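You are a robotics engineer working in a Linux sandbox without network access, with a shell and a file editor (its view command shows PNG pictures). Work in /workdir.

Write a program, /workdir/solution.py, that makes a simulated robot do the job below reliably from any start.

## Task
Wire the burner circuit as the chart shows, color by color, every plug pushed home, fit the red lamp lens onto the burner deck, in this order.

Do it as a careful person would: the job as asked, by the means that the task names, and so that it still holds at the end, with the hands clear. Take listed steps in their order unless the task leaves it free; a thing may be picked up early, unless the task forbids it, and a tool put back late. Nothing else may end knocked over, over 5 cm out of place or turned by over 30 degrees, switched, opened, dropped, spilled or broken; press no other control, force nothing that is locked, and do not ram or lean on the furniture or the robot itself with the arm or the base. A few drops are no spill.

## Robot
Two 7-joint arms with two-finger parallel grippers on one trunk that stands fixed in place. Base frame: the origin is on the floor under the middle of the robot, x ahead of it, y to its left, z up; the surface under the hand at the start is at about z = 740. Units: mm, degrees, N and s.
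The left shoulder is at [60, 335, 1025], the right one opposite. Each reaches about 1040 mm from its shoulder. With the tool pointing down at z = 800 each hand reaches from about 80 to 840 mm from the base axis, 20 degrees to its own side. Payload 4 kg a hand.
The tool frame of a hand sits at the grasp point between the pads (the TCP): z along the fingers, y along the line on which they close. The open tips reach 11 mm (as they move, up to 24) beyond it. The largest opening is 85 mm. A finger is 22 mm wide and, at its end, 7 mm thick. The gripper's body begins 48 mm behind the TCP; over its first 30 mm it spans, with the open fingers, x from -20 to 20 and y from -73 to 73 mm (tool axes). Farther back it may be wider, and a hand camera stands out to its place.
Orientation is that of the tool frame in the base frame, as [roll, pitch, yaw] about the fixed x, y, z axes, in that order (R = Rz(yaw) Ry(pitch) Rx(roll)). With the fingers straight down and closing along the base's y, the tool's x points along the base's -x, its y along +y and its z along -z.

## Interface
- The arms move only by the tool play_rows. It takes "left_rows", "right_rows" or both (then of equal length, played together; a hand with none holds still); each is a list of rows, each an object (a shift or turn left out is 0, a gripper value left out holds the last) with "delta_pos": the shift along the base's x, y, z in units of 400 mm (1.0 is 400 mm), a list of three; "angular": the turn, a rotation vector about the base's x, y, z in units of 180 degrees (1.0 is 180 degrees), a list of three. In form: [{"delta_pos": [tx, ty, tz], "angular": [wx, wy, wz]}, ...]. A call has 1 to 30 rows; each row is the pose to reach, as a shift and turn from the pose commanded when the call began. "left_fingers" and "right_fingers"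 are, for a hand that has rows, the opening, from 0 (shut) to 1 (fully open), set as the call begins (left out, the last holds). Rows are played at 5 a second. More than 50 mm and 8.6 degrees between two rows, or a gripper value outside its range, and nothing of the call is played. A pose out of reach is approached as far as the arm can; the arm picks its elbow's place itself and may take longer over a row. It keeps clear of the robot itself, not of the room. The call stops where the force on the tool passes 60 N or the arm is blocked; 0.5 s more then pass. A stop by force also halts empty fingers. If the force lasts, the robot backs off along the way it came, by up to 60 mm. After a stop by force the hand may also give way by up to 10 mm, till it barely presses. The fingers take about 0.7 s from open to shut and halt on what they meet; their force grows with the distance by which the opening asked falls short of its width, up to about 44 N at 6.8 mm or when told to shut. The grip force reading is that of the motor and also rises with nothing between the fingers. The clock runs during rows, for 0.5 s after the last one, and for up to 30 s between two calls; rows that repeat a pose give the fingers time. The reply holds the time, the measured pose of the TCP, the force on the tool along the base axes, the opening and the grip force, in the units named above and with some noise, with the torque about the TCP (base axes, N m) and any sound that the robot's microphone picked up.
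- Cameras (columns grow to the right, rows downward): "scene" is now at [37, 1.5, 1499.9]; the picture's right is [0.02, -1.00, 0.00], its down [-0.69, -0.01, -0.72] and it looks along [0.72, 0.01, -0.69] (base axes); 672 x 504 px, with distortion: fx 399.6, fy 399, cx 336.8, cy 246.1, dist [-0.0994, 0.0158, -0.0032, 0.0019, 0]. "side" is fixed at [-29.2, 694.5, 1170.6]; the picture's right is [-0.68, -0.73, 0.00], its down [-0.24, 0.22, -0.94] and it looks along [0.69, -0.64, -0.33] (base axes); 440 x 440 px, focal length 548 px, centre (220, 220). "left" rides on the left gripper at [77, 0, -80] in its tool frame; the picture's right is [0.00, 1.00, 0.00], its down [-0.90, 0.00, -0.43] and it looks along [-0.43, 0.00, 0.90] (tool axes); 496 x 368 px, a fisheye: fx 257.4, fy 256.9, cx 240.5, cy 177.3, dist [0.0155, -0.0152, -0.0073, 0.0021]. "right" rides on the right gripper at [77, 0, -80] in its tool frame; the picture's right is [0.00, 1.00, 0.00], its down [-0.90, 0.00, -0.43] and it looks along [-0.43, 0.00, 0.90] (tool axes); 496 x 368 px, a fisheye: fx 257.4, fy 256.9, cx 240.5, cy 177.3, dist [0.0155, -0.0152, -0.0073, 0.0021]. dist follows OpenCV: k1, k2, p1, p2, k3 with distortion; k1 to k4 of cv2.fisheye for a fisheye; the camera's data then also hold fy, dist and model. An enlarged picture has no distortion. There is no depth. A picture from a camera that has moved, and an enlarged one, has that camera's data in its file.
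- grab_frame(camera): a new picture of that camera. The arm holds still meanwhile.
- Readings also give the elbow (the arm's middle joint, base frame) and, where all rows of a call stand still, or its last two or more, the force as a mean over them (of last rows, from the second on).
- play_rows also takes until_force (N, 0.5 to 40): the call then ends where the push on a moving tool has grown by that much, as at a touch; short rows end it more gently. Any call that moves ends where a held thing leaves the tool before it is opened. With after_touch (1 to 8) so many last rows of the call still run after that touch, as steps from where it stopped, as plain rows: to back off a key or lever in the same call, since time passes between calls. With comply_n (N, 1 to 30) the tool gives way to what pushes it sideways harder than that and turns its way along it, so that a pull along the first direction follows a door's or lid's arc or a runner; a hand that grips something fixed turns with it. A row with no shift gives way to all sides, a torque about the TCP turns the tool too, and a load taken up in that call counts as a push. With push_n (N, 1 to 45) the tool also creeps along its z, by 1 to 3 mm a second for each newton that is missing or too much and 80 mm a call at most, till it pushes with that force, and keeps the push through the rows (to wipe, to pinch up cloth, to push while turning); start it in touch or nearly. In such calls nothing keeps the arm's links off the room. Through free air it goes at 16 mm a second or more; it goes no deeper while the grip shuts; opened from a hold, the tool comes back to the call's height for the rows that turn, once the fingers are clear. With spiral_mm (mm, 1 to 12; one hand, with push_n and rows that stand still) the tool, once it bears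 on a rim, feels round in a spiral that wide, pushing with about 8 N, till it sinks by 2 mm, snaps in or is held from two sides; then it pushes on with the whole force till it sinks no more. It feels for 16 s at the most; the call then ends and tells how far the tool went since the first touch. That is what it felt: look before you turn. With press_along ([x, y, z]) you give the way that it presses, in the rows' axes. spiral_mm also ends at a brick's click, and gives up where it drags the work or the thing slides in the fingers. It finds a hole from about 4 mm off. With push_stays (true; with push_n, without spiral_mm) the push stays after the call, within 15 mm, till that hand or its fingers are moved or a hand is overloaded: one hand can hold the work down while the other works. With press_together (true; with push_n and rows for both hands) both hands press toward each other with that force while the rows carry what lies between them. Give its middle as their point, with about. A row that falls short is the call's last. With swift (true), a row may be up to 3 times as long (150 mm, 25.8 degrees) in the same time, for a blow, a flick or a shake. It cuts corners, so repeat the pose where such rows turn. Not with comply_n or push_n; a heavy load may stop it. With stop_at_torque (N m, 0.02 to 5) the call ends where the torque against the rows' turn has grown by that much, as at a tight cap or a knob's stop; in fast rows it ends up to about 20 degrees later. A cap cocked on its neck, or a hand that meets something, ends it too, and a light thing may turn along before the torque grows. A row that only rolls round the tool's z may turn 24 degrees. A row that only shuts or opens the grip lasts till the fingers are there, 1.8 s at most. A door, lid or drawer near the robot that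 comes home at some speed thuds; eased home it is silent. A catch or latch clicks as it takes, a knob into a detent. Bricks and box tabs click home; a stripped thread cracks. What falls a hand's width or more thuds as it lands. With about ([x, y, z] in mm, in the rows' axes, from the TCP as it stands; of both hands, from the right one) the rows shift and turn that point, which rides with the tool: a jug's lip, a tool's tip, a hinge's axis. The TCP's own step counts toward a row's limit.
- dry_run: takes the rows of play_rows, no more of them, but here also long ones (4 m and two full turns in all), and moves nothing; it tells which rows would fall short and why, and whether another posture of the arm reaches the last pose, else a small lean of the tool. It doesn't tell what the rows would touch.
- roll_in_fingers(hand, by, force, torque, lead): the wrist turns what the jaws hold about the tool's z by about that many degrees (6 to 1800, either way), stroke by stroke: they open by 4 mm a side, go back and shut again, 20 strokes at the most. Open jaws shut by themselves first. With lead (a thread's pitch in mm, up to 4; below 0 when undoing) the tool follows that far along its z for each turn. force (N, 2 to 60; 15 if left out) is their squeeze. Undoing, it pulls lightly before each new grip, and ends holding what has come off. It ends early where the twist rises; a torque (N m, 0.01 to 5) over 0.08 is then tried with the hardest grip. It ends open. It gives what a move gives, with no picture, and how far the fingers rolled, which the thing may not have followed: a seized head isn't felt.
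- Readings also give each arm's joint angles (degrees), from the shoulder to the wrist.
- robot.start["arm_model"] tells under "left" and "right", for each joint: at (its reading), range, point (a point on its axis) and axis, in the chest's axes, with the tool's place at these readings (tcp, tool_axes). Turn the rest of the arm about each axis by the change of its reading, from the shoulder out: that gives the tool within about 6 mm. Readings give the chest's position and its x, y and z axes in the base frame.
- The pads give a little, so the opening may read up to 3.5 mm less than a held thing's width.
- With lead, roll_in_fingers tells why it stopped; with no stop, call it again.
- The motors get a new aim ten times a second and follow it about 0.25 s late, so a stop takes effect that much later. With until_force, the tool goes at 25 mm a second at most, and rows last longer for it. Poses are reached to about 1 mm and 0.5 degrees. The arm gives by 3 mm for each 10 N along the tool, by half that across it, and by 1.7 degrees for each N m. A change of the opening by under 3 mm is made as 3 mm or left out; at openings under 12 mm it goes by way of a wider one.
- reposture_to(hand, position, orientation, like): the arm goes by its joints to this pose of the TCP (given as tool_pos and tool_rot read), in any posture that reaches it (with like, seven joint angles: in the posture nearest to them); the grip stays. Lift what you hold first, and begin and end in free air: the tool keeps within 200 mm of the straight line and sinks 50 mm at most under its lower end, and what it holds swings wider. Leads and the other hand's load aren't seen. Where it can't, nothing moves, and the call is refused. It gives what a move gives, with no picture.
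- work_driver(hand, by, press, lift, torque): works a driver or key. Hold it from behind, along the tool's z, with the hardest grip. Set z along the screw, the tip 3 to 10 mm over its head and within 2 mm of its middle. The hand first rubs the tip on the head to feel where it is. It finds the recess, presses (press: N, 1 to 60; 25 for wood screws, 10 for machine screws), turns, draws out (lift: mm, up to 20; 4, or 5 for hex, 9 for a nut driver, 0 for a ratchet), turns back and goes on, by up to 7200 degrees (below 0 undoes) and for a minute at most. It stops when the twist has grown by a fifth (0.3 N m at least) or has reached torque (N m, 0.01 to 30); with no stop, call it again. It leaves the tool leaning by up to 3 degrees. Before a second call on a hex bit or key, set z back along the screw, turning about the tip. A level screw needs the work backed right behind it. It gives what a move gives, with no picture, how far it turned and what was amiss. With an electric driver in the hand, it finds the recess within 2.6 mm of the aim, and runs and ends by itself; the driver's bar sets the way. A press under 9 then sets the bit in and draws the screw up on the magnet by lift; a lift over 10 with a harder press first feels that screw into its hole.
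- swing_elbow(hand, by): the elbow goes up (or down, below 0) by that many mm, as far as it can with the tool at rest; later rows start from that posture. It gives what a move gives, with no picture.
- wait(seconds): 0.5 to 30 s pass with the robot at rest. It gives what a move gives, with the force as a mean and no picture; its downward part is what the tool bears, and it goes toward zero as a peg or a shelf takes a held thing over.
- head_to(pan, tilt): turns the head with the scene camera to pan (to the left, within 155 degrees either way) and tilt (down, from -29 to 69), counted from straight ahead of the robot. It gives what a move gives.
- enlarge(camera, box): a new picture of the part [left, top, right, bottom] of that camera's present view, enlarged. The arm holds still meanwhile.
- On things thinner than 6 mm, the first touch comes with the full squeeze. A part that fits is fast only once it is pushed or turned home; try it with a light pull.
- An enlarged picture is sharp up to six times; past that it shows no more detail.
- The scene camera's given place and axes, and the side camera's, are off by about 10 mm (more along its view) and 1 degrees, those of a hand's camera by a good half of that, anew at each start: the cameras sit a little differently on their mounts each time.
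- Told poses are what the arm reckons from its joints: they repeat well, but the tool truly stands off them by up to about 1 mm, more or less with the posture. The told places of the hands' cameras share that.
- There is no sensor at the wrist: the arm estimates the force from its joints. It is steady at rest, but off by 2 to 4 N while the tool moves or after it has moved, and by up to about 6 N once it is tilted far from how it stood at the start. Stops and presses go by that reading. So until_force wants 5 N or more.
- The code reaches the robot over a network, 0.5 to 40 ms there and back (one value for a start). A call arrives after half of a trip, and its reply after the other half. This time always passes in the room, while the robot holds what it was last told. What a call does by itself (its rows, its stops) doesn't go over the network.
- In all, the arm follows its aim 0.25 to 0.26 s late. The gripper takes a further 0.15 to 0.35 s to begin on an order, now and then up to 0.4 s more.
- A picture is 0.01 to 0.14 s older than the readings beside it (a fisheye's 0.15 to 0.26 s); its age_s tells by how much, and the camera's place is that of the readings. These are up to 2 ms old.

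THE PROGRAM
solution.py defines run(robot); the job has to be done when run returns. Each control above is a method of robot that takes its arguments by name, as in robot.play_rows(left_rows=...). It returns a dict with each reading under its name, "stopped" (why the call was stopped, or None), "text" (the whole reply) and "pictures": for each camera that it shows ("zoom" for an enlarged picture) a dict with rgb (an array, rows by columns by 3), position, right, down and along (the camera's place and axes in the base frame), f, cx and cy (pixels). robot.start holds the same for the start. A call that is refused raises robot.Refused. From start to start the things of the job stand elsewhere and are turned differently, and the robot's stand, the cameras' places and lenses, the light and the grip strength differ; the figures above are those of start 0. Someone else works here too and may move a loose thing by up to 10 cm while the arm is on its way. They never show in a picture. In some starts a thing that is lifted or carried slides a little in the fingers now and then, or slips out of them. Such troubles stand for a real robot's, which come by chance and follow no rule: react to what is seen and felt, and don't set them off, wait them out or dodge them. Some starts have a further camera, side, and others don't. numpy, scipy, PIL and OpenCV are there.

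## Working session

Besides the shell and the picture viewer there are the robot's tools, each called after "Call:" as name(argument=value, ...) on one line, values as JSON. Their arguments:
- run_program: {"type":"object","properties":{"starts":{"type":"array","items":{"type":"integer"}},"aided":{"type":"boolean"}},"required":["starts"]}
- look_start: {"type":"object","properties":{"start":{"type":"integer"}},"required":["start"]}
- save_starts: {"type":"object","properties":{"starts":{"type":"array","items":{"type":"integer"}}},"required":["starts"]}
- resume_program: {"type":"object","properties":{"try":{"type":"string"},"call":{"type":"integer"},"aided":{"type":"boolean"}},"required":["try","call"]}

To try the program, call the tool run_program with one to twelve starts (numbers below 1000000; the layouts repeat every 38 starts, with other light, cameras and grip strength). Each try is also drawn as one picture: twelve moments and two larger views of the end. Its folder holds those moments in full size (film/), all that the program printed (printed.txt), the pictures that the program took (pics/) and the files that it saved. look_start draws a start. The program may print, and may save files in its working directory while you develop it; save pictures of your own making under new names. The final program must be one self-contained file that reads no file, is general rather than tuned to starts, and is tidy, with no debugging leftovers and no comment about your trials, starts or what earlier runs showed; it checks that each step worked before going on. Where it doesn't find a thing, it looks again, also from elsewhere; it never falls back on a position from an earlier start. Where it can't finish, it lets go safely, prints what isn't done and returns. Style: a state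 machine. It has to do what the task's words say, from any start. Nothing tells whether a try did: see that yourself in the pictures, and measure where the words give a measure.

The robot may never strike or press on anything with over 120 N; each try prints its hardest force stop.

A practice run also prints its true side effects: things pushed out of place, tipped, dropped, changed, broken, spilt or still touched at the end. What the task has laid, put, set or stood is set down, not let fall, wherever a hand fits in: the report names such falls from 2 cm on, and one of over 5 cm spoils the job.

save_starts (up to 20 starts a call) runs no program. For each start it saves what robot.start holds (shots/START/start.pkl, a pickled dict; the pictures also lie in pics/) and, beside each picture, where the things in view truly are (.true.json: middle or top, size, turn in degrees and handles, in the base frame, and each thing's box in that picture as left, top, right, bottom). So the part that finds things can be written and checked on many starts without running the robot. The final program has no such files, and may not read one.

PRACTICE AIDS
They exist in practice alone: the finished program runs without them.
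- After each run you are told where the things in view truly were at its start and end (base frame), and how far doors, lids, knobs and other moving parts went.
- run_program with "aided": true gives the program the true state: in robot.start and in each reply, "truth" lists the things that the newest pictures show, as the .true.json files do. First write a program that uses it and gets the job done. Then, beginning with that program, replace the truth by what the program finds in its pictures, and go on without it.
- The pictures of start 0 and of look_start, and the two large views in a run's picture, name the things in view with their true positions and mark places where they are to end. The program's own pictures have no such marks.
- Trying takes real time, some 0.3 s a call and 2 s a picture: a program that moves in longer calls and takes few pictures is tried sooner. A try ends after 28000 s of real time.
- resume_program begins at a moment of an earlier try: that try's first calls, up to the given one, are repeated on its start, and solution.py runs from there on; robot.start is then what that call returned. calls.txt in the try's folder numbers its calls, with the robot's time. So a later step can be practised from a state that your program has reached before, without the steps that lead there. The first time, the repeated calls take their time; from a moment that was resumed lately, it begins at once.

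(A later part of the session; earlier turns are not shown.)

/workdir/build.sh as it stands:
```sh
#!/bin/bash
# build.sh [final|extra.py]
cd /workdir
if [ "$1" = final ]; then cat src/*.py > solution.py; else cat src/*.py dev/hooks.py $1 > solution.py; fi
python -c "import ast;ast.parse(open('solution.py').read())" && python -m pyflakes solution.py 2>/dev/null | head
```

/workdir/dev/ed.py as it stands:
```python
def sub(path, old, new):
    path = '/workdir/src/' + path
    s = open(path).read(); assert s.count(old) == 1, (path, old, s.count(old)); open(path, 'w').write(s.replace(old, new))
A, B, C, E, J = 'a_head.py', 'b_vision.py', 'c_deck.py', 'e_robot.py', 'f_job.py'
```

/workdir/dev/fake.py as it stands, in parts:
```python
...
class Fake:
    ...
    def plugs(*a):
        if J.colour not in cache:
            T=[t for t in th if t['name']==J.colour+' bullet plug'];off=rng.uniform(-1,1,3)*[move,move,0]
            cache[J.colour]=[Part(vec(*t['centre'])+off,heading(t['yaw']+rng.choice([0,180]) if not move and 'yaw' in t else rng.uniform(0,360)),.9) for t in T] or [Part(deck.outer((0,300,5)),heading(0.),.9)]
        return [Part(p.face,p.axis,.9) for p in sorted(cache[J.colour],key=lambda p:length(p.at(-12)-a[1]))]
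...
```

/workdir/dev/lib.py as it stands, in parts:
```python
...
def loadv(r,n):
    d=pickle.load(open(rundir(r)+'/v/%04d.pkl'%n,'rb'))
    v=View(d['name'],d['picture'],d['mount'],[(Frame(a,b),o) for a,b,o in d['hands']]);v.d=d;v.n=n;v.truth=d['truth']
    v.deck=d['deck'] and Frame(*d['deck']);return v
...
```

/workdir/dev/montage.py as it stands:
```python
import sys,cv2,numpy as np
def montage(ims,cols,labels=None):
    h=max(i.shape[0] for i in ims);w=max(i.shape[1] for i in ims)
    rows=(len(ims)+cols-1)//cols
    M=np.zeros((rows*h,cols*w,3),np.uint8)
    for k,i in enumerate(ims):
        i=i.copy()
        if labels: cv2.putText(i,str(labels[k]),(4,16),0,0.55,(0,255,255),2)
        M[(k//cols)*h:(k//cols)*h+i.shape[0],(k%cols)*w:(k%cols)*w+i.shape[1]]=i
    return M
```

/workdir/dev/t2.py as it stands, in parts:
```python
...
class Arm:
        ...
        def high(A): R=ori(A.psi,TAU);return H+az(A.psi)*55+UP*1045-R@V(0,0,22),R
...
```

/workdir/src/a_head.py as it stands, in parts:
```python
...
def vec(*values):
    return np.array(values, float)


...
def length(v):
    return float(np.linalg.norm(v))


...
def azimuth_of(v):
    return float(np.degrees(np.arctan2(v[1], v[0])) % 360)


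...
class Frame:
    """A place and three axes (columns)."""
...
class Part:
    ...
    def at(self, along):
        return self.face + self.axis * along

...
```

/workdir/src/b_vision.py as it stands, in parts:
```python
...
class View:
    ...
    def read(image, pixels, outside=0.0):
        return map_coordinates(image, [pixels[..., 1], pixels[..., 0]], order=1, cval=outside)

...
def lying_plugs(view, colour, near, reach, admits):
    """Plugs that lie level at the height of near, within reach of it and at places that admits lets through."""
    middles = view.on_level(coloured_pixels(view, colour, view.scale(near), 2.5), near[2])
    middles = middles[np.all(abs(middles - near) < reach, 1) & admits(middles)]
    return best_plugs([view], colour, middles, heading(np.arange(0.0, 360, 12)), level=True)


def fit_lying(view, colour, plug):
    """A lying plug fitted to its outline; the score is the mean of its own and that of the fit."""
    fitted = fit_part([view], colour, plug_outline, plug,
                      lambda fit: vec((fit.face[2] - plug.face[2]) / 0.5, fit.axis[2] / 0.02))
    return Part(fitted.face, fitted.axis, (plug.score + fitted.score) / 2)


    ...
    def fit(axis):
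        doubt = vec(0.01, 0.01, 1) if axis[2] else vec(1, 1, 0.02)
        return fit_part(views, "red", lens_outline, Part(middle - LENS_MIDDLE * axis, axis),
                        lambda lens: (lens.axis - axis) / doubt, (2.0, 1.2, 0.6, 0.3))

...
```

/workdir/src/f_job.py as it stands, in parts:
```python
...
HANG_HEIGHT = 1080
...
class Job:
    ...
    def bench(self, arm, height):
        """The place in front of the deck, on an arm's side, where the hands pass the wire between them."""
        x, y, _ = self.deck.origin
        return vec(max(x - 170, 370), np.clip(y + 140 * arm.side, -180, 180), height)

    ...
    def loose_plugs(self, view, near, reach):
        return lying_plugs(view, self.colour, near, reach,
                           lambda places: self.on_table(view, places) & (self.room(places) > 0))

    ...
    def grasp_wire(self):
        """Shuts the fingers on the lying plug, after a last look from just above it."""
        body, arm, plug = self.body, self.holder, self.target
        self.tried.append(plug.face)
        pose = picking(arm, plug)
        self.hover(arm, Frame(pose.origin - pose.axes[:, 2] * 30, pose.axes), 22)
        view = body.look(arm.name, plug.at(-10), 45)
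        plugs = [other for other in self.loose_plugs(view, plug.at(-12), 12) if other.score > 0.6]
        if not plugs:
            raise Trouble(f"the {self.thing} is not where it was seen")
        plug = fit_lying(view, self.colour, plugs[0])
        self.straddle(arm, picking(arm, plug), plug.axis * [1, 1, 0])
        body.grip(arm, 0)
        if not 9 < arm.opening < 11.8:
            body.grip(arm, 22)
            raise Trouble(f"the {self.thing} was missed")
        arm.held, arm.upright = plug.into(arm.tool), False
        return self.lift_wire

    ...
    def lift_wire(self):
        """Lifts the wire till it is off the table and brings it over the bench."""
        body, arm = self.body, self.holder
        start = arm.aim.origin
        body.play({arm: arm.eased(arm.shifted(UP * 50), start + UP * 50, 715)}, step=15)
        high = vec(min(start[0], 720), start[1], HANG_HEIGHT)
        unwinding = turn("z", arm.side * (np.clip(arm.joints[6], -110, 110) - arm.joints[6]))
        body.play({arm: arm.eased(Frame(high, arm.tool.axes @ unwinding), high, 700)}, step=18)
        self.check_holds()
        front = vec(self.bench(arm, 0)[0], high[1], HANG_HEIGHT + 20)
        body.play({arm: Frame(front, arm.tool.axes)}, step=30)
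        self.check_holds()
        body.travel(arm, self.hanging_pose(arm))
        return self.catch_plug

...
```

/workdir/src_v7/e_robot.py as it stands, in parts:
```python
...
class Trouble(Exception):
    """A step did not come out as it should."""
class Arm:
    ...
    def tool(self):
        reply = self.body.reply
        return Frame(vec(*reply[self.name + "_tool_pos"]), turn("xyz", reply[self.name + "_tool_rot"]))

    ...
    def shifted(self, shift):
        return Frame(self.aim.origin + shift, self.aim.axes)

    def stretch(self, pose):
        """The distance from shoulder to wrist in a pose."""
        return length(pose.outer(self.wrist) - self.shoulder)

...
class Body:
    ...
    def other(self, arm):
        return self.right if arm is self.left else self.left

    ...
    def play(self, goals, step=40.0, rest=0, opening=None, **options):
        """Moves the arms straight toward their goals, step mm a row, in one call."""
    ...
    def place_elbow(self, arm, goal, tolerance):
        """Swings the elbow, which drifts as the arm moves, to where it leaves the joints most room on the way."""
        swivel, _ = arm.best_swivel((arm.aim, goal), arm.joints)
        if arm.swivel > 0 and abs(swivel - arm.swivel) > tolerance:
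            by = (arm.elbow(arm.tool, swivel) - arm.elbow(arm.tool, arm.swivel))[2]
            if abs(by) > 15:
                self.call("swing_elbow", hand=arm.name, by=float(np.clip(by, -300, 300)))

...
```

```bash
cd /workdir && sed -n 42,76p runs/041_start102624/log.txt | cut -c1-230; sed -n 97,118p runs/041_start102624/log.txt | cut -c1-200; echo; echo "flipped postures in dev runs:"; for d in runs/0{28,29,34,36,39,40,41}_*; do n=$(grep -cE "q\[ *-?[0-9]+ +-[0-9]+ " $d/log.txt); [ $n -gt 0 ] && echo $d $n $(grep -c "fell short" $d/log.txt); done
```

```text
  #49 91s play L[750.2 275.3 794.1] F[-0. -2.  0.] w21.9 sw60 {'until_force': 10}  
   > lying_plugs 0.0s [50] [758.  265.5 744.5] tilt 90.0 az 301 s0.78 err[ 7.  -8.5 -0.5] truetilt 90 | [750.5 274.3 744.5] tilt 90.0 az 302 s0.78 err[-0.5  0.3 -0.5] truetilt 90 | [740.9 286.3 744.5] tilt 90.0 az 134 s0.61 err[-1
   > fit_part 0.1s [50] [757.9 267.6 744.5] tilt 90.0 az 300 s0.34 err[ 6.9 -6.4 -0.5] truetilt 90
  #51 92s play L[756.5 270.4 777.5] F[-1. -1.  0.] w21.9 sw61   
  #52 94s play L[756.8 270.2 764.4] F[-1.  2.  3.] w21.9 sw60 {'until_force': 8}  
  #53 96s play L[755.9 270.  764.6] F[-1.  1.  2.] w10.9 sw61   
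== lift_wire black after #53
  #54 97s play L[756.2 269.9 814.7] F[ 0. -2. -0.] w10.9 sw62   
  #55 99s swin L[756.3 270.  814.4] F[-0. -1.  0.] w10.9 sw26 q[ -1  70 -26  32  24  81  48]   
  #56 103s play L[ 719.4  270.1 1080. ] F[ 0. -0. -0.] w10.9 sw23   
  #57 106s play L[ 377.2  270.2 1099.6] F[ 0. -2. -1.] w10.9 sw-7   
  #58 REFUSED reposture_to was refused: it found no way there; nothing moved
  #59 110s play L[ 327.   222.4 1099.3] F[-0. -1. -0.] w10.9 sw41   
== catch_plug black after #59
  #60 114s play R[316.3 129.1 987.4] F[0. 0. 1.] w85.2 sw33   
   > hanging_plug 1.1s [61, 62] [403.9 186.8 839.3] tilt 7.9 az 93 s0.99 err[-0.1 -0.2 -4.7] truetilt 7
   > fit_part 0.3s [61, 62] [404.1 186.4 842.5] tilt 7.4 az 94 s0.90 err[ 0.1 -0.6 -1.5] truetilt 7
  #63 117s wait L[ 326.9  222.2 1099.3] F[-1. -0. -0.] w10.9 sw42   
   > hanging_plug 0.2s [64, 65] [404.  187.  840.8] tilt 7.8 az 92 s1.00 err[-0.  -0.  -3.2] truetilt 7
   > fit_part 0.3s [64, 65] [403.9 186.7 843.1] tilt 7.5 az 95 s0.93 err[-0.1 -0.3 -0.9] truetilt 7
  #66 120s swin R[316.3 128.9 987.5] F[0. 1. 0.] w85.2 sw71 q[ 21  57 -98 110  91  87  86]   
  #67 122s play R[379.2 163.2 872.8] F[ 1.  0. -0.] w45.2 sw75   
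   > hanging_plug 0.2s [68, 69] [403.4 185.5 841.2] tilt 5.7 az 87 s0.99 err[ 0.4 -0.5 -2.8] truetilt 7
   > fit_part 0.3s [68, 69] [402.8 185.6 843. ] tilt 6.7 az 98 s0.73 err[-0.2 -0.4 -1. ] truetilt 7
  #70 123s wait L[ 326.9  222.1 1099.3] F[-1. -0.  0.] w10.9 sw42   
   > hanging_plug 0.2s [71, 72] [403.4 185.5 840.6] tilt 5.7 az 83 s0.99 err[ 0.4 -0.5 -3.4] truetilt 7
   > fit_part 0.3s [71, 72] [403.  185.5 842.9] tilt 6.8 az 98 s0.75 err[-0.  -0.5 -1.1] truetilt 7
  #73 125s play R[395.2 176.8 864.5] F[ 0.  3. -0.] w32.5 sw75   
  #74 127s play R[395.7 177.1 864.4] F[1. 1. 0.] w10.9 sw75   
== change_over black after #74
  #75 129s swin L[ 326.9  222.  1099.5] F[-1. -1. -0.] w10.9 sw77 q[103 -47  33 122  41  74 144]   
  #76 131s play L[326.5 262.4 998.8] F[-0. -2.  0.] w10.9 sw87 R[396.  116.8 954.4] F[ 1.  1. -2.] w10.9 sw75   
  #77 132s swin L[327.2 262.5 998.9] F[-0.  0.  1.] w10.9 sw121 q[125 -70  30 138  56  93 120]   
  #78 135s play L[377.  -26.1 999.6] F[-1. -1. -1.] w10.9 sw70 R[ 377.2 -165.5  999.7] F[ 1.  3. -1.] w10.9 sw95   
  #79 137s swin R[ 377.5 -165.2 1000.1] F[1. 1. 0.] w10.9 sw54 q[ -58   39 -115  130   59   50  134]   
== hang_wire black after #91
  #92 155s play L[ 268.1   60.8 1018.6] F[-1. -1.  0.] w45.2 sw52   
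  #93 166s repo L[ 379.7  439.7 1020.3] F[-1. -1. -0.] w45.2 sw80 q[ -88   53 -126  125   62   80  118]   
  #94 167s repo R[ 332.1 -133.7 1101.3] F[ 1. -0. -1.] w10.4 sw56 q[ -37   35 -117  101   39   86  139]   
== catch_plug black after #94
  #95 171s play L[316.6 -44.7 987. ] F[ 0. -0. -0.] w85.2 sw23   
   > hanging_plug 0.3s [96, 97] [354.5 -89.  870.9] tilt 11.3 az 85 s0.97 err[-0.5  0.  -3.1] truetilt 11
   > fit_part 0.3s [96, 97] [354.5 -89.6 873.4] tilt 11.1 az 87 s0.72 err[-0.5 -0.6 -0.6] truetilt 11
  #98 173s wait R[ 332.1 -133.7 1101.4] F[-0. -0.  0.] w10.4 sw56   
   > hanging_plug 0.2s [99, 100] [354.6 -88.8 871.7] tilt 11.6 az 84 s0.97 err[-0.4  0.2 -2.3] truetilt 11
   > fit_part 0.3s [99, 100] [354.5 -89.5 873.5] tilt 11.2 az 87 s0.62 err[-0.5 -0.5 -0.5] truetilt 11
  #101 175s swin L[316.8 -44.6 987. ] F[-1. -1.  0.] w85.2 sw65 q[   6   50 -102  122   86   80   84]   
  #102 177s play L[328.7 -72.6 904.9] F[-0. -1.  0.] w45.2 sw62   
   > hanging_plug 0.2s [103, 104] [353.9 -90.  875.1] tilt 9.6 az 89 s0.97 err[-1.1 -1.   1.1] truetilt 11
   > fit_part 0.3s [103, 104] [354.6 -89.5 874.1] tilt 11.1 az 87 s0.66 err[-0.4 -0.5  0.1] truetilt 11
  #105 179s wait R[ 332.1 -133.7 1101.4] F[-0. -0. -0.] w10.4 sw56   
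   > hanging_plug 0.2s [106, 107] [354.5 -89.1 871.7] tilt 10.1 az 86 s0.95 err[-0.5 -0.1 -2.3] truetilt 11
   > fit_part 0.3s [106, 107] [354.6 -89.5 873.7] tilt 11.1 az 87 s0.64 err[-0.4 -0.5 -0.3] truetilt 11
  #108 181s play L[345.7 -86.3 896.3] F[-1. -0.  0.] w32.5 sw63   
  #109 183s play L[345.7 -86.3 896.3] F[-1. -1.  0.] w10.9 sw63   
== measure_plugs black after #109
  #110 184s play L[345.9 -26.2 986.1] F[-0. -2.  0.] w10.9 sw62 R[ 331.2 -174.  1001.6] F[1. 0. 1.] w10.4 sw60   

flipped postures in dev runs:
runs/041_start102624 8 3grep: runs/039_start79818/log.txt: No such file or directory
bash: [: -gt: unary operator expected
```

```bash
cd /workdir && cat > dev/g1.py <<'E'
import sys; sys.path.insert(0,'/workdir/dev')
from lib import *
import re,os
rows=[];sw=[]
for d in sorted(glob.glob('/workdir/runs/*')):
    if not os.path.exists(d+'/log.txt') or int(os.path.basename(d)[:3])<29: continue
    r=os.path.basename(d);st='';F=None;L=open(d+'/log.txt').read().split('\n')
    for i,l in enumerate(L):
        if l.startswith('=='):
            st=l.split()[1]
            if st=='lift_wire':
                blk=[]
                for m in L[i+1:]:
                    if m.startswith('=='): break
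                    blk.append(m)
                pl=[m for m in blk if ' play ' in m]
                if len(pl)>=3:
                    g=lambda m:(float(re.search(r'\[ *(-?[\d.]+)',m)[1]),int(re.search(r'sw(-?\d+)',m)[1]))
                    sw.append((g(pl[2])[1],g(pl[1]),r,any('REFUSED' in m for m in blk)))
        m=re.search(r'fit_part \S+ \[(\d+)\] .* s([\d.]+) err',l)
        if m and st=='grasp_wire' and sys.argv[1]=='p':
            v=loadv(r,int(m[1])); c=v.d['colour']; near=v.d['point']
            T=[t for t in v.truth if t['name']==c+' bullet plug']
            C=[p for p in lying_plugs(v,c,near,12,lambda p:np.ones(len(p),bool)) if p.score>0.6]
            if not C or not T: continue
            Fs=[fit_lying(v,c,p) for p in C]
            e=[min(length(f.at(-9)-t['centre']) for t in T) for f in Fs]; b=int(np.argmax([f.score for f in Fs]))
            rows.append((e[0],e[b]))
            if b or e[0]>3: print(r,m[1],c,['%.1f s%.2f az%.0f'%(a,f.score,azimuth_of(f.axis)) for a,f in zip(e,Fs)],b)
if rows: R=np.array(rows); print(len(R),(R>3).sum(0))
else:
    print(len(sw)); [print(s) for s in sorted(sw)[:14]]; print('refused',[s for s in sw if s[3]])
E
python dev/g1.py s > /tmp/o0 & python dev/g1.py p > /tmp/o1; wait; cat /tmp/o0 /tmp/o1
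```

```text
152
(-7, (711.1, 27), '034_start62', False)
(-7, (719.4, 23), '041_start102624', True)
(-7, (720.5, 22), '040_start102624', False)
(-6, (711.6, 25), '029_start24', False)
(0, (719.7, 29), '036_start66', False)
(0, (719.9, 24), '029_start28', True)
(1, (716.0, 25), '033_start35', True)
(2, (701.9, 24), '029_start33', True)
(2, (707.2, 28), '029_start22', False)
(2, (719.6, 29), '041_start79818', True)
(2, (720.3, 26), '040_start79818', False)
(3, (720.0, 29), '029_start28', False)
(3, (720.0, 31), '029_start18', False)
(4, (636.0, 26), '029_start24', False)
refused [(0, (719.9, 24), '029_start28', True), (8, (628.9, 24), '029_start28', True), (2, (701.9, 24), '029_start33', True), (13, (545.7, 27), '029_start33', True), (21, (484.0, 21), '033_start25', True), (13, (719.9, 33), '033_start30', True), (5, (680.4, 26), '033_start35', True), (1, (716.0, 25), '033_start35', True), (4, (719.8, 34), '036_start66', True), (6, (522.5, 32), '040_start102624', True), (4, (638.6, 26), '040_start102624', True), (7, (719.0, 24), '040_start72216', True), (-7, (719.4, 23), '041_start102624', True), (2, (719.6, 29), '041_start79818', True)]
033_start25 78 black ['7.0 s0.83 az124'] 0
033_start25 382 red ['6.6 s0.84 az68'] 0
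033_start25 483 red ['3.8 s0.86 az277'] 0
033_start25 567 red ['4.1 s0.77 az18'] 0
033_start35 74 black ['5.2 s0.79 az191', '11.2 s0.53 az191'] 0
041_start102624 50 black ['9.4 s0.56 az300', '1.4 s0.88 az302'] 1
152 [6 5]
```

```bash
cd /workdir && python - <<'E'
exec(open('/workdir/dev/ed.py').read())
sub(J,'''        plugs = [other for other in self.loose_plugs(view, plug.at(-12), 12) if other.score > 0.6]
        if not plugs:
            raise Trouble(f"the {self.thing} is not where it was seen")
        plug = fit_lying(view, self.colour, plugs[0])
''','''        plugs = [fit_lying(view, self.colour, other) for other in self.loose_plugs(view, plug.at(-12), 12)
                 if other.score > 0.6]
        if not plugs:
            raise Trouble(f"the {self.thing} is not where it was seen")
        plug = max(plugs, key=lambda fit: fit.score)
''')
sub(J,'''        front = vec(self.bench(arm, 0)[0], high[1], HANG_HEIGHT + 20)
        body.play({arm: Frame(front, arm.tool.axes)}, step=30)
''','''        front = Frame(vec(self.bench(arm, 0)[0], high[1], HANG_HEIGHT + 20), arm.tool.axes)
        if arm.stretch(arm.aim) > 600:
            body.play({arm: arm.shifted((front.origin - arm.aim.origin) / 2)}, step=30)
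            body.place_elbow(arm, front, 20)
        body.play({arm: front}, step=30)
''')
E
./build.sh; awk 'length>120' src/*.py
```

```text
(no output)
```

Call:
run_program(starts=[102624,79818,28,33], aided=true)

```text
start 102624: the program ran to its end; ended at 906 s after 620 calls; force stops 0; side effects: none; picture: runs/042_start102624/film.png
truly, at the start (base frame, mm): black wire middle [686.0, 338.0, 743.0]; black bullet plug middle [713.0, 250.0, 745.0], turned -154.0 degrees; black bullet plug middle [751.0, 274.0, 745.0], turned 37.0 degrees; red wire middle [507.0, 419.0, 744.0]; red bullet plug middle [524.0, 328.0, 746.0], turned 68.0 degrees; red bullet plug middle [568.0, 351.0, 746.0], turned 167.0 degrees; orange wire middle [528.0, 357.0, 743.0]; orange bullet plug middle [486.0, 276.0, 745.0], turned -7.0 degrees; orange bullet plug middle [529.0, 266.0, 745.0], turned -9.0 degrees; yellow wire middle [609.0, -309.0, 743.0]; yellow bullet plug middle [640.0, -222.0, 745.0], turned -30.0 degrees; yellow bullet plug middle [677.0, -247.0, 745.0], turned -29.0 degrees; blue wire middle [499.0, -303.0, 743.0]; blue bullet plug middle [485.0, -213.0, 745.0], turned 159.0 degrees; blue bullet plug middle [529.0, -217.0, 745.0], turned 6.0 degrees; burner deck middle [548.0, 45.0, 764.0], turned -90.0 degrees
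truly, at the end (base frame, mm): black wire middle [598.0, 180.0, 839.0]; black bullet plug middle [548.0, 131.0, 791.0], turned -179.0 degrees; black bullet plug middle [574.0, 195.0, 787.0], turned -180.0 degrees; red wire middle [564.0, 145.0, 825.0]; red bullet plug middle [528.0, 195.0, 787.0], turned -119.0 degrees; red bullet plug middle [514.0, 131.0, 791.0], turned 108.0 degrees; orange wire middle [602.0, 115.0, 803.0]; orange bullet plug middle [548.0, 103.0, 791.0], turned -122.0 degrees; orange bullet plug middle [607.0, 77.0, 787.0], turned 110.0 degrees; yellow wire middle [600.0, 52.0, 850.0]; yellow bullet plug middle [548.0, 75.0, 791.0], turned 41.0 degrees; yellow bullet plug middle [569.0, 17.0, 787.0], turned 5.0 degrees; blue wire middle [561.0, 51.0, 857.0]; blue bullet plug middle [514.0, 75.0, 791.0], turned 37.0 degrees; blue bullet plug middle [535.0, 17.0, 787.0], turned 5.0 degrees; burner deck middle [548.0, 45.0, 764.0], turned -90.0 degrees

start 79818: the program ran to its end; ended at 871 s after 616 calls; force stops 0; side effects: none; picture: runs/042_start79818/film.png
truly, at the start (base frame, mm): black wire middle [652.0, 431.0, 743.0]; black bullet plug middle [626.0, 343.0, 745.0], turned 172.0 degrees; black bullet plug middle [670.0, 342.0, 745.0], turned 3.0 degrees; red wire middle [588.0, 370.0, 743.0]; red bullet plug middle [540.0, 292.0, 745.0], turned 158.0 degrees; red bullet plug middle [582.0, 279.0, 745.0], turned -8.0 degrees; orange wire middle [412.0, 381.0, 743.0]; orange bullet plug middle [418.0, 290.0, 745.0], turned 24.0 degrees; orange bullet plug middle [460.0, 303.0, 745.0], turned 21.0 degrees; yellow wire middle [777.0, -286.0, 743.0]; yellow bullet plug middle [748.0, -199.0, 745.0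], turned 8.0 degrees; yellow bullet plug middle [792.0, -196.0, 745.0], turned 8.0 degrees; blue wire middle [573.0, -268.0, 743.0]; blue bullet plug middle [561.0, -178.0, 745.0], turned 157.0 degrees; blue bullet plug middle [605.0, -183.0, 745.0], turned 5.0 degrees; burner deck middle [598.0, 45.0, 764.0], turned -90.0 degrees
truly, at the end (base frame, mm): black wire middle [650.0, 172.0, 810.0]; black bullet plug middle [598.0, 131.0, 791.0], turned 174.0 degrees; black bullet plug middle [624.0, 195.0, 787.0], turned 175.0 degrees; red wire middle [617.0, 140.0, 818.0]; red bullet plug middle [578.0, 195.0, 787.0], turned -170.0 degrees; red bullet plug middle [564.0, 131.0, 791.0], turned 110.0 degrees; orange wire middle [650.0, 116.0, 801.0]; orange bullet plug middle [598.0, 103.0, 791.0], turned -123.0 degrees; orange bullet plug middle [657.0, 77.0, 787.0], turned 112.0 degrees; yellow wire middle [647.0, 53.0, 809.0]; yellow bullet plug middle [619.0, 17.0, 787.0], turned 3.0 degrees; yellow bullet plug middle [598.0, 75.0, 791.0], turned 99.0 degrees; blue wire middle [617.0, 58.0, 846.0]; blue bullet plug middle [564.0, 75.0, 791.0], turned 39.0 degrees; blue bullet plug middle [585.0, 17.0, 787.0], turned 7.0 degrees; burner deck middle [598.0, 45.0, 764.0], turned -90.0 degrees

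start 28: the program ran to its end; ended at 891 s after 616 calls; force stops 0; side effects: none; picture: runs/042_start28/film.png
truly, at the start (base frame, mm): black wire middle [785.0, 321.0, 743.0]; black bullet plug middle [721.0, 255.0, 745.0], turned 144.0 degrees; black bullet plug middle [759.0, 233.0, 745.0], turned -25.0 degrees; red wire middle [614.0, 441.0, 743.0]; red bullet plug middle [586.0, 355.0, 745.0], turned 172.0 degrees; red bullet plug middle [630.0, 351.0, 745.0], turned 6.0 degrees; orange wire middle [549.0, 374.0, 743.0]; orange bullet plug middle [495.0, 301.0, 745.0], turned -16.0 degrees; orange bullet plug middle [535.0, 284.0, 745.0], turned -20.0 degrees; yellow wire middle [822.0, -246.0, 743.0]; yellow bullet plug middle [759.0, -179.0, 745.0], turned 33.0 degrees; yellow bullet plug middle [797.0, -158.0, 745.0], turned 33.0 degrees; blue wire middle [519.0, -262.0, 743.0]; blue bullet plug middle [463.0, -189.0, 745.0], turned -173.0 degrees; blue bullet plug middle [504.0, -172.0, 745.0], turned 34.0 degrees; burner deck middle [598.0, 45.0, 764.0], turned -90.0 degrees
truly, at the end (base frame, mm): black wire middle [644.0, 153.0, 803.0]; black bullet plug middle [624.0, 195.0, 787.0], turned -174.0 degrees; black bullet plug middle [598.0, 131.0, 791.0], turned 112.0 degrees; red wire middle [574.0, 182.0, 872.0]; red bullet plug middle [564.0, 131.0, 791.0], turned 178.0 degrees; red bullet plug middle [578.0, 195.0, 787.0], turned -171.0 degrees; orange wire middle [665.0, 120.0, 802.0]; orange bullet plug middle [598.0, 103.0, 791.0], turned -119.0 degrees; orange bullet plug middle [657.0, 77.0, 787.0], turned 109.0 degrees; yellow wire middle [650.0, 55.0, 817.0]; yellow bullet plug middle [619.0, 17.0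, 787.0], turned 5.0 degrees; yellow bullet plug middle [598.0, 75.0, 791.0], turned 105.0 degrees; blue wire middle [617.0, 62.0, 828.0]; blue bullet plug middle [585.0, 17.0, 787.0], turned -13.0 degrees; blue bullet plug middle [564.0, 75.0, 791.0], turned 107.0 degrees; burner deck middle [598.0, 45.0, 764.0], turned -90.0 degrees

start 33: the program ran to its end; ended at 919 s after 630 calls; force stops 0; side effects: none; picture: runs/042_start33/film.png
truly, at the start (base frame, mm): black wire middle [700.0, 348.0, 743.0]; black bullet plug middle [659.0, 267.0, 745.0], turned 161.0 degrees; black bullet plug middle [701.0, 257.0, 745.0], turned -8.0 degrees; red wire middle [601.0, 426.0, 743.0]; red bullet plug middle [544.0, 355.0, 745.0], turned 149.0 degrees; red bullet plug middle [585.0, 336.0, 745.0], turned -20.0 degrees; orange wire middle [398.0, 383.0, 743.0]; orange bullet plug middle [428.0, 296.0, 745.0], turned 40.0 degrees; orange bullet plug middle [465.0, 320.0, 745.0], turned 36.0 degrees; yellow wire middle [723.0, -315.0, 743.0]; yellow bullet plug middle [659.0, -249.0, 745.0], turned 34.0 degrees; yellow bullet plug middle [697.0, -227.0, 745.0], turned 34.0 degrees; blue wire middle [539.0, -295.0, 743.0]; blue bullet plug middle [489.0, -219.0, 745.0], turned -177.0 degrees; blue bullet plug middle [530.0, -204.0, 745.0], turned 30.0 degrees; burner deck middle [598.0, 45.0, 764.0], turned -90.0 degrees
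truly, at the end (base frame, mm): black wire middle [649.0, 176.0, 811.0]; black bullet plug middle [598.0, 131.0, 791.0], turned 179.0 degrees; black bullet plug middle [624.0, 195.0, 787.0], turned -176.0 degrees; red wire middle [614.0, 143.0, 817.0]; red bullet plug middle [578.0, 195.0, 787.0], turned -165.0 degrees; red bullet plug middle [564.0, 131.0, 791.0], turned 109.0 degrees; orange wire middle [651.0, 114.0, 800.0]; orange bullet plug middle [598.0, 103.0, 791.0], turned -117.0 degrees; orange bullet plug middle [657.0, 77.0, 787.0], turned 113.0 degrees; yellow wire middle [650.0, 58.0, 824.0]; yellow bullet plug middle [619.0, 17.0, 787.0], turned 3.0 degrees; yellow bullet plug middle [598.0, 75.0, 791.0], turned 111.0 degrees; blue wire middle [617.0, 60.0, 828.0]; blue bullet plug middle [585.0, 17.0, 787.0], turned -7.0 degrees; blue bullet plug middle [564.0, 75.0, 791.0], turned 105.0 degrees; burner deck middle [598.0, 45.0, 764.0], turned -90.0 degrees
```

```bash
cd /workdir && for d in runs/042_*; do echo $d; awk '/^== lift_wire/{f=1;printf "  "} /^== catch/{if(f)print "";f=0} f&&/REFUSED/{printf "REFUSED "} f&&/sw-?[0-9]+/{match($0,/sw-?[0-9]+/); printf "%s:%s ",$3,substr($0,RSTART+2,RLENGTH-2)}' $d/log.txt; grep -E "TROUBLE" $d/log.txt;  sed -n '/== fit_lens/,$p' $d/log.txt | grep -E "fit_part|push_n" | cut -c1-140; done; ./build.sh final; cp solution.py dev/solution_043.py; awk 'length>120' solution.py; wc -l solution.py; grep -n "open(\|pickle\|truth" solution.py
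```

```text
runs/042_start102624
  play:61 swin:24 play:23 play:13 swin:50 play:41 repo:82 
  play:61 swin:32 play:32 play:5 repo:82 
  play:68 swin:35 play:33 play:14 repo:82 
  play:58 swin:24 play:25 play:17 swin:43 play:26 repo:75 
  play:67 swin:26 play:25 play:19 swin:37 play:27 repo:77 
   > fit_part 0.2s [589, 590] [584.4 114.5 947.6] tilt 0.9 az 168 s0.79
   > fit_part 0.1s [601] [602.6 114.6 799.7] tilt 0.1 az 56 s1.00
  #602 869s play R[594.4 113.5 808.6] F[ 0. -0.  5.] w15.6 sw63 REL[ 0.3 -0.1  1. ] {'push_n': 7}  
  #603 872s play R[594.1 113.4 808.3] F[ 0.  0. 18.] w15.6 sw62 REL[ 0.4 -0.1  0.8] {'push_n': 18}  
  #604 874s play R[594.3 113.2 807. ] F[-2. -2. 28.] w15.6 sw62 REL[ 0.8 -0.2 -0.4] {'push_n': 28} {'heard': 'snap'} 
  #605 876s play R[594.2 113.1 806.8] F[ 0.  0. 28.] w15.6 sw62 REL[ 0.7 -0.2 -0.6] {'push_n': 28}  
  #606 878s play R[594.6 113.4 807. ] F[2. 1. 2.] w16.0 sw61 REL[ 0.4 -0.4 -0.7] {'push_n': 2}  
runs/042_start28
  play:63 swin:27 play:27 play:17 swin:54 play:44 repo:81 
  play:57 swin:25 play:26 play:20 swin:39 play:28 repo:82 
  play:70 swin:36 play:35 play:27 repo:81 
  play:59 swin:58 play:56 swin:39 play:28 swin:56 play:45 repo:81 
  play:69 swin:36 play:34 play:30 repo:78 
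   > fit_part 0.2s [586, 587] [633.1 116.1 948.7] tilt 0.8 az 340 s0.85
   > fit_part 0.1s [597] [653.  116.2 800.4] tilt 0.6 az 258 s0.88
  #598 854s play R[645.7 114.  809.5] F[0. 0. 6.] w16.0 sw59 REL[0.2 0.1 1.4] {'push_n': 7}  
  #599 856s play R[645.5 113.9 809.1] F[-1. -1. 19.] w16.0 sw59 REL[0.3 0.2 1.1] {'push_n': 18}  
  #600 859s play R[645.1 113.3 807.4] F[-1. -1. 28.] w16.0 sw58 REL[ 0.2 -0.2 -0.5] {'push_n': 28} {'heard': 'snap'} 
  #601 861s play R[645.2 113.3 807. ] F[-1. -1. 28.] w15.6 sw58 REL[ 0.3 -0.2 -0.9] {'push_n': 28}  
  #602 864s play R[645.7 113.6 807.2] F[2. 2. 2.] w15.6 sw58 REL[ 0.1 -0.2 -1. ] {'push_n': 2}  
runs/042_start33
  play:59 swin:26 play:26 play:18 swin:45 play:29 repo:82 
  play:65 swin:27 play:27 play:21 play:13 repo:81 
  play:78 swin:45 play:44 play:44 repo:82 
  play:61 swin:27 play:29 play:22 play:10 repo:79 
  play:68 swin:35 play:34 play:27 repo:79 
   > fit_part 0.2s [592, 593] [633.  115.6 944.7] tilt 0.2 az 342 s0.97
   > fit_part 0.1s [603] [653.4 115.6 798.4] tilt 0.2 az 323 s0.97
  #604 866s play L[647.7 116.5 811.3] F[ 0. -1.  6.] w16.1 sw77 REL[ 0.7 -0.4  3.3] {'push_n': 7}  
  #605 868s play L[647.4 116.6 809.2] F[ 1. -0. 18.] w16.1 sw77 REL[ 0.8 -0.4  1.3] {'push_n': 18}  
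  #606 870s play L[646.9 116.6 807.7] F[ 1.  1. 27.] w16.1 sw76 REL[ 0.6 -0.5 -0.1] {'push_n': 28}  
  #607 873s play L[647.6 116.4 808.5] F[ 2. -1.  2.] w16.1 sw76 REL[ 0.6 -0.6  0.5] {'push_n': 2}  
  #612 881s play L[653.7 115.4 822.4] F[-1.  2.  6.] w2.9 sw75 REL[ 6.7 -1.3 14.4] {'push_n': 7}  
  #613 883s play L[652.8 115.6 821.7] F[-0.  1. 20.] w2.9 sw75 REL[ 6.2 -1.3 13.8] {'push_n': 20}  
  #614 886s play L[652.6 116.  820.7] F[ 0.  0. 32.] w2.9 sw75 REL[ 6.4 -1.  12.9] {'push_n': 32} {'heard': 'snap'} 
  #615 888s play L[652.6 116.  820.8] F[-0.  1. 31.] w2.9 sw74 REL[ 6.4 -0.9 13. ] {'push_n': 32}  
  #616 890s play L[653.2 115.8 822.4] F[-0.  0.  2.] w2.4 sw74 REL[ 6.1 -0.9 14.4] {'push_n': 2}  
runs/042_start79818
  play:58 swin:27 play:28 play:21 play:8 repo:81 
  play:69 swin:28 play:28 play:22 play:14 REFUSED swin:58 play:106 
  play:60 play:61 play:62 repo:81 
  play:60 swin:26 play:25 play:17 swin:50 play:37 repo:81 
  play:62 swin:24 play:25 play:19 play:12 repo:79 
   > fit_part 0.3s [584, 585] [633.1 115.5 949.2] tilt 0.2 az 132 s0.92
   > fit_part 0.1s [595] [652.5 115.5 800.5] tilt 0.4 az 139 s0.79
  #596 832s play R[645.  113.7 809.7] F[-2. -3.  6.] w15.6 sw52 REL[0.3 0.1 1.7] {'push_n': 7}  
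  #597 834s play R[644.6 113.4 809.4] F[-2. -2. 19.] w15.6 sw52 REL[0.4 0.1 1.6] {'push_n': 18}  
  #598 836s play R[644.7 113.4 807.1] F[-1. -0. 27.] w15.6 sw51 REL[ 0.8  0.2 -0.6] {'push_n': 28} {'heard': 'snap'} 
  #599 838s play R[644.7 113.1 806. ] F[ 1.  0. 28.] w15.6 sw51 REL[ 0.8 -0.  -1.7] {'push_n': 28}  
  #600 841s play R[644.7 113.3 805.5] F[-0. -0. 28.] w15.6 sw51 REL[ 0.7  0.1 -2.2] {'push_n': 28}  
  #601 843s play R[645.1 113.5 805.7] F[-2.  0.  3.] w15.6 sw52 REL[ 0.4 -0.1 -2.3] {'push_n': 2}  
1917 solution.py
```

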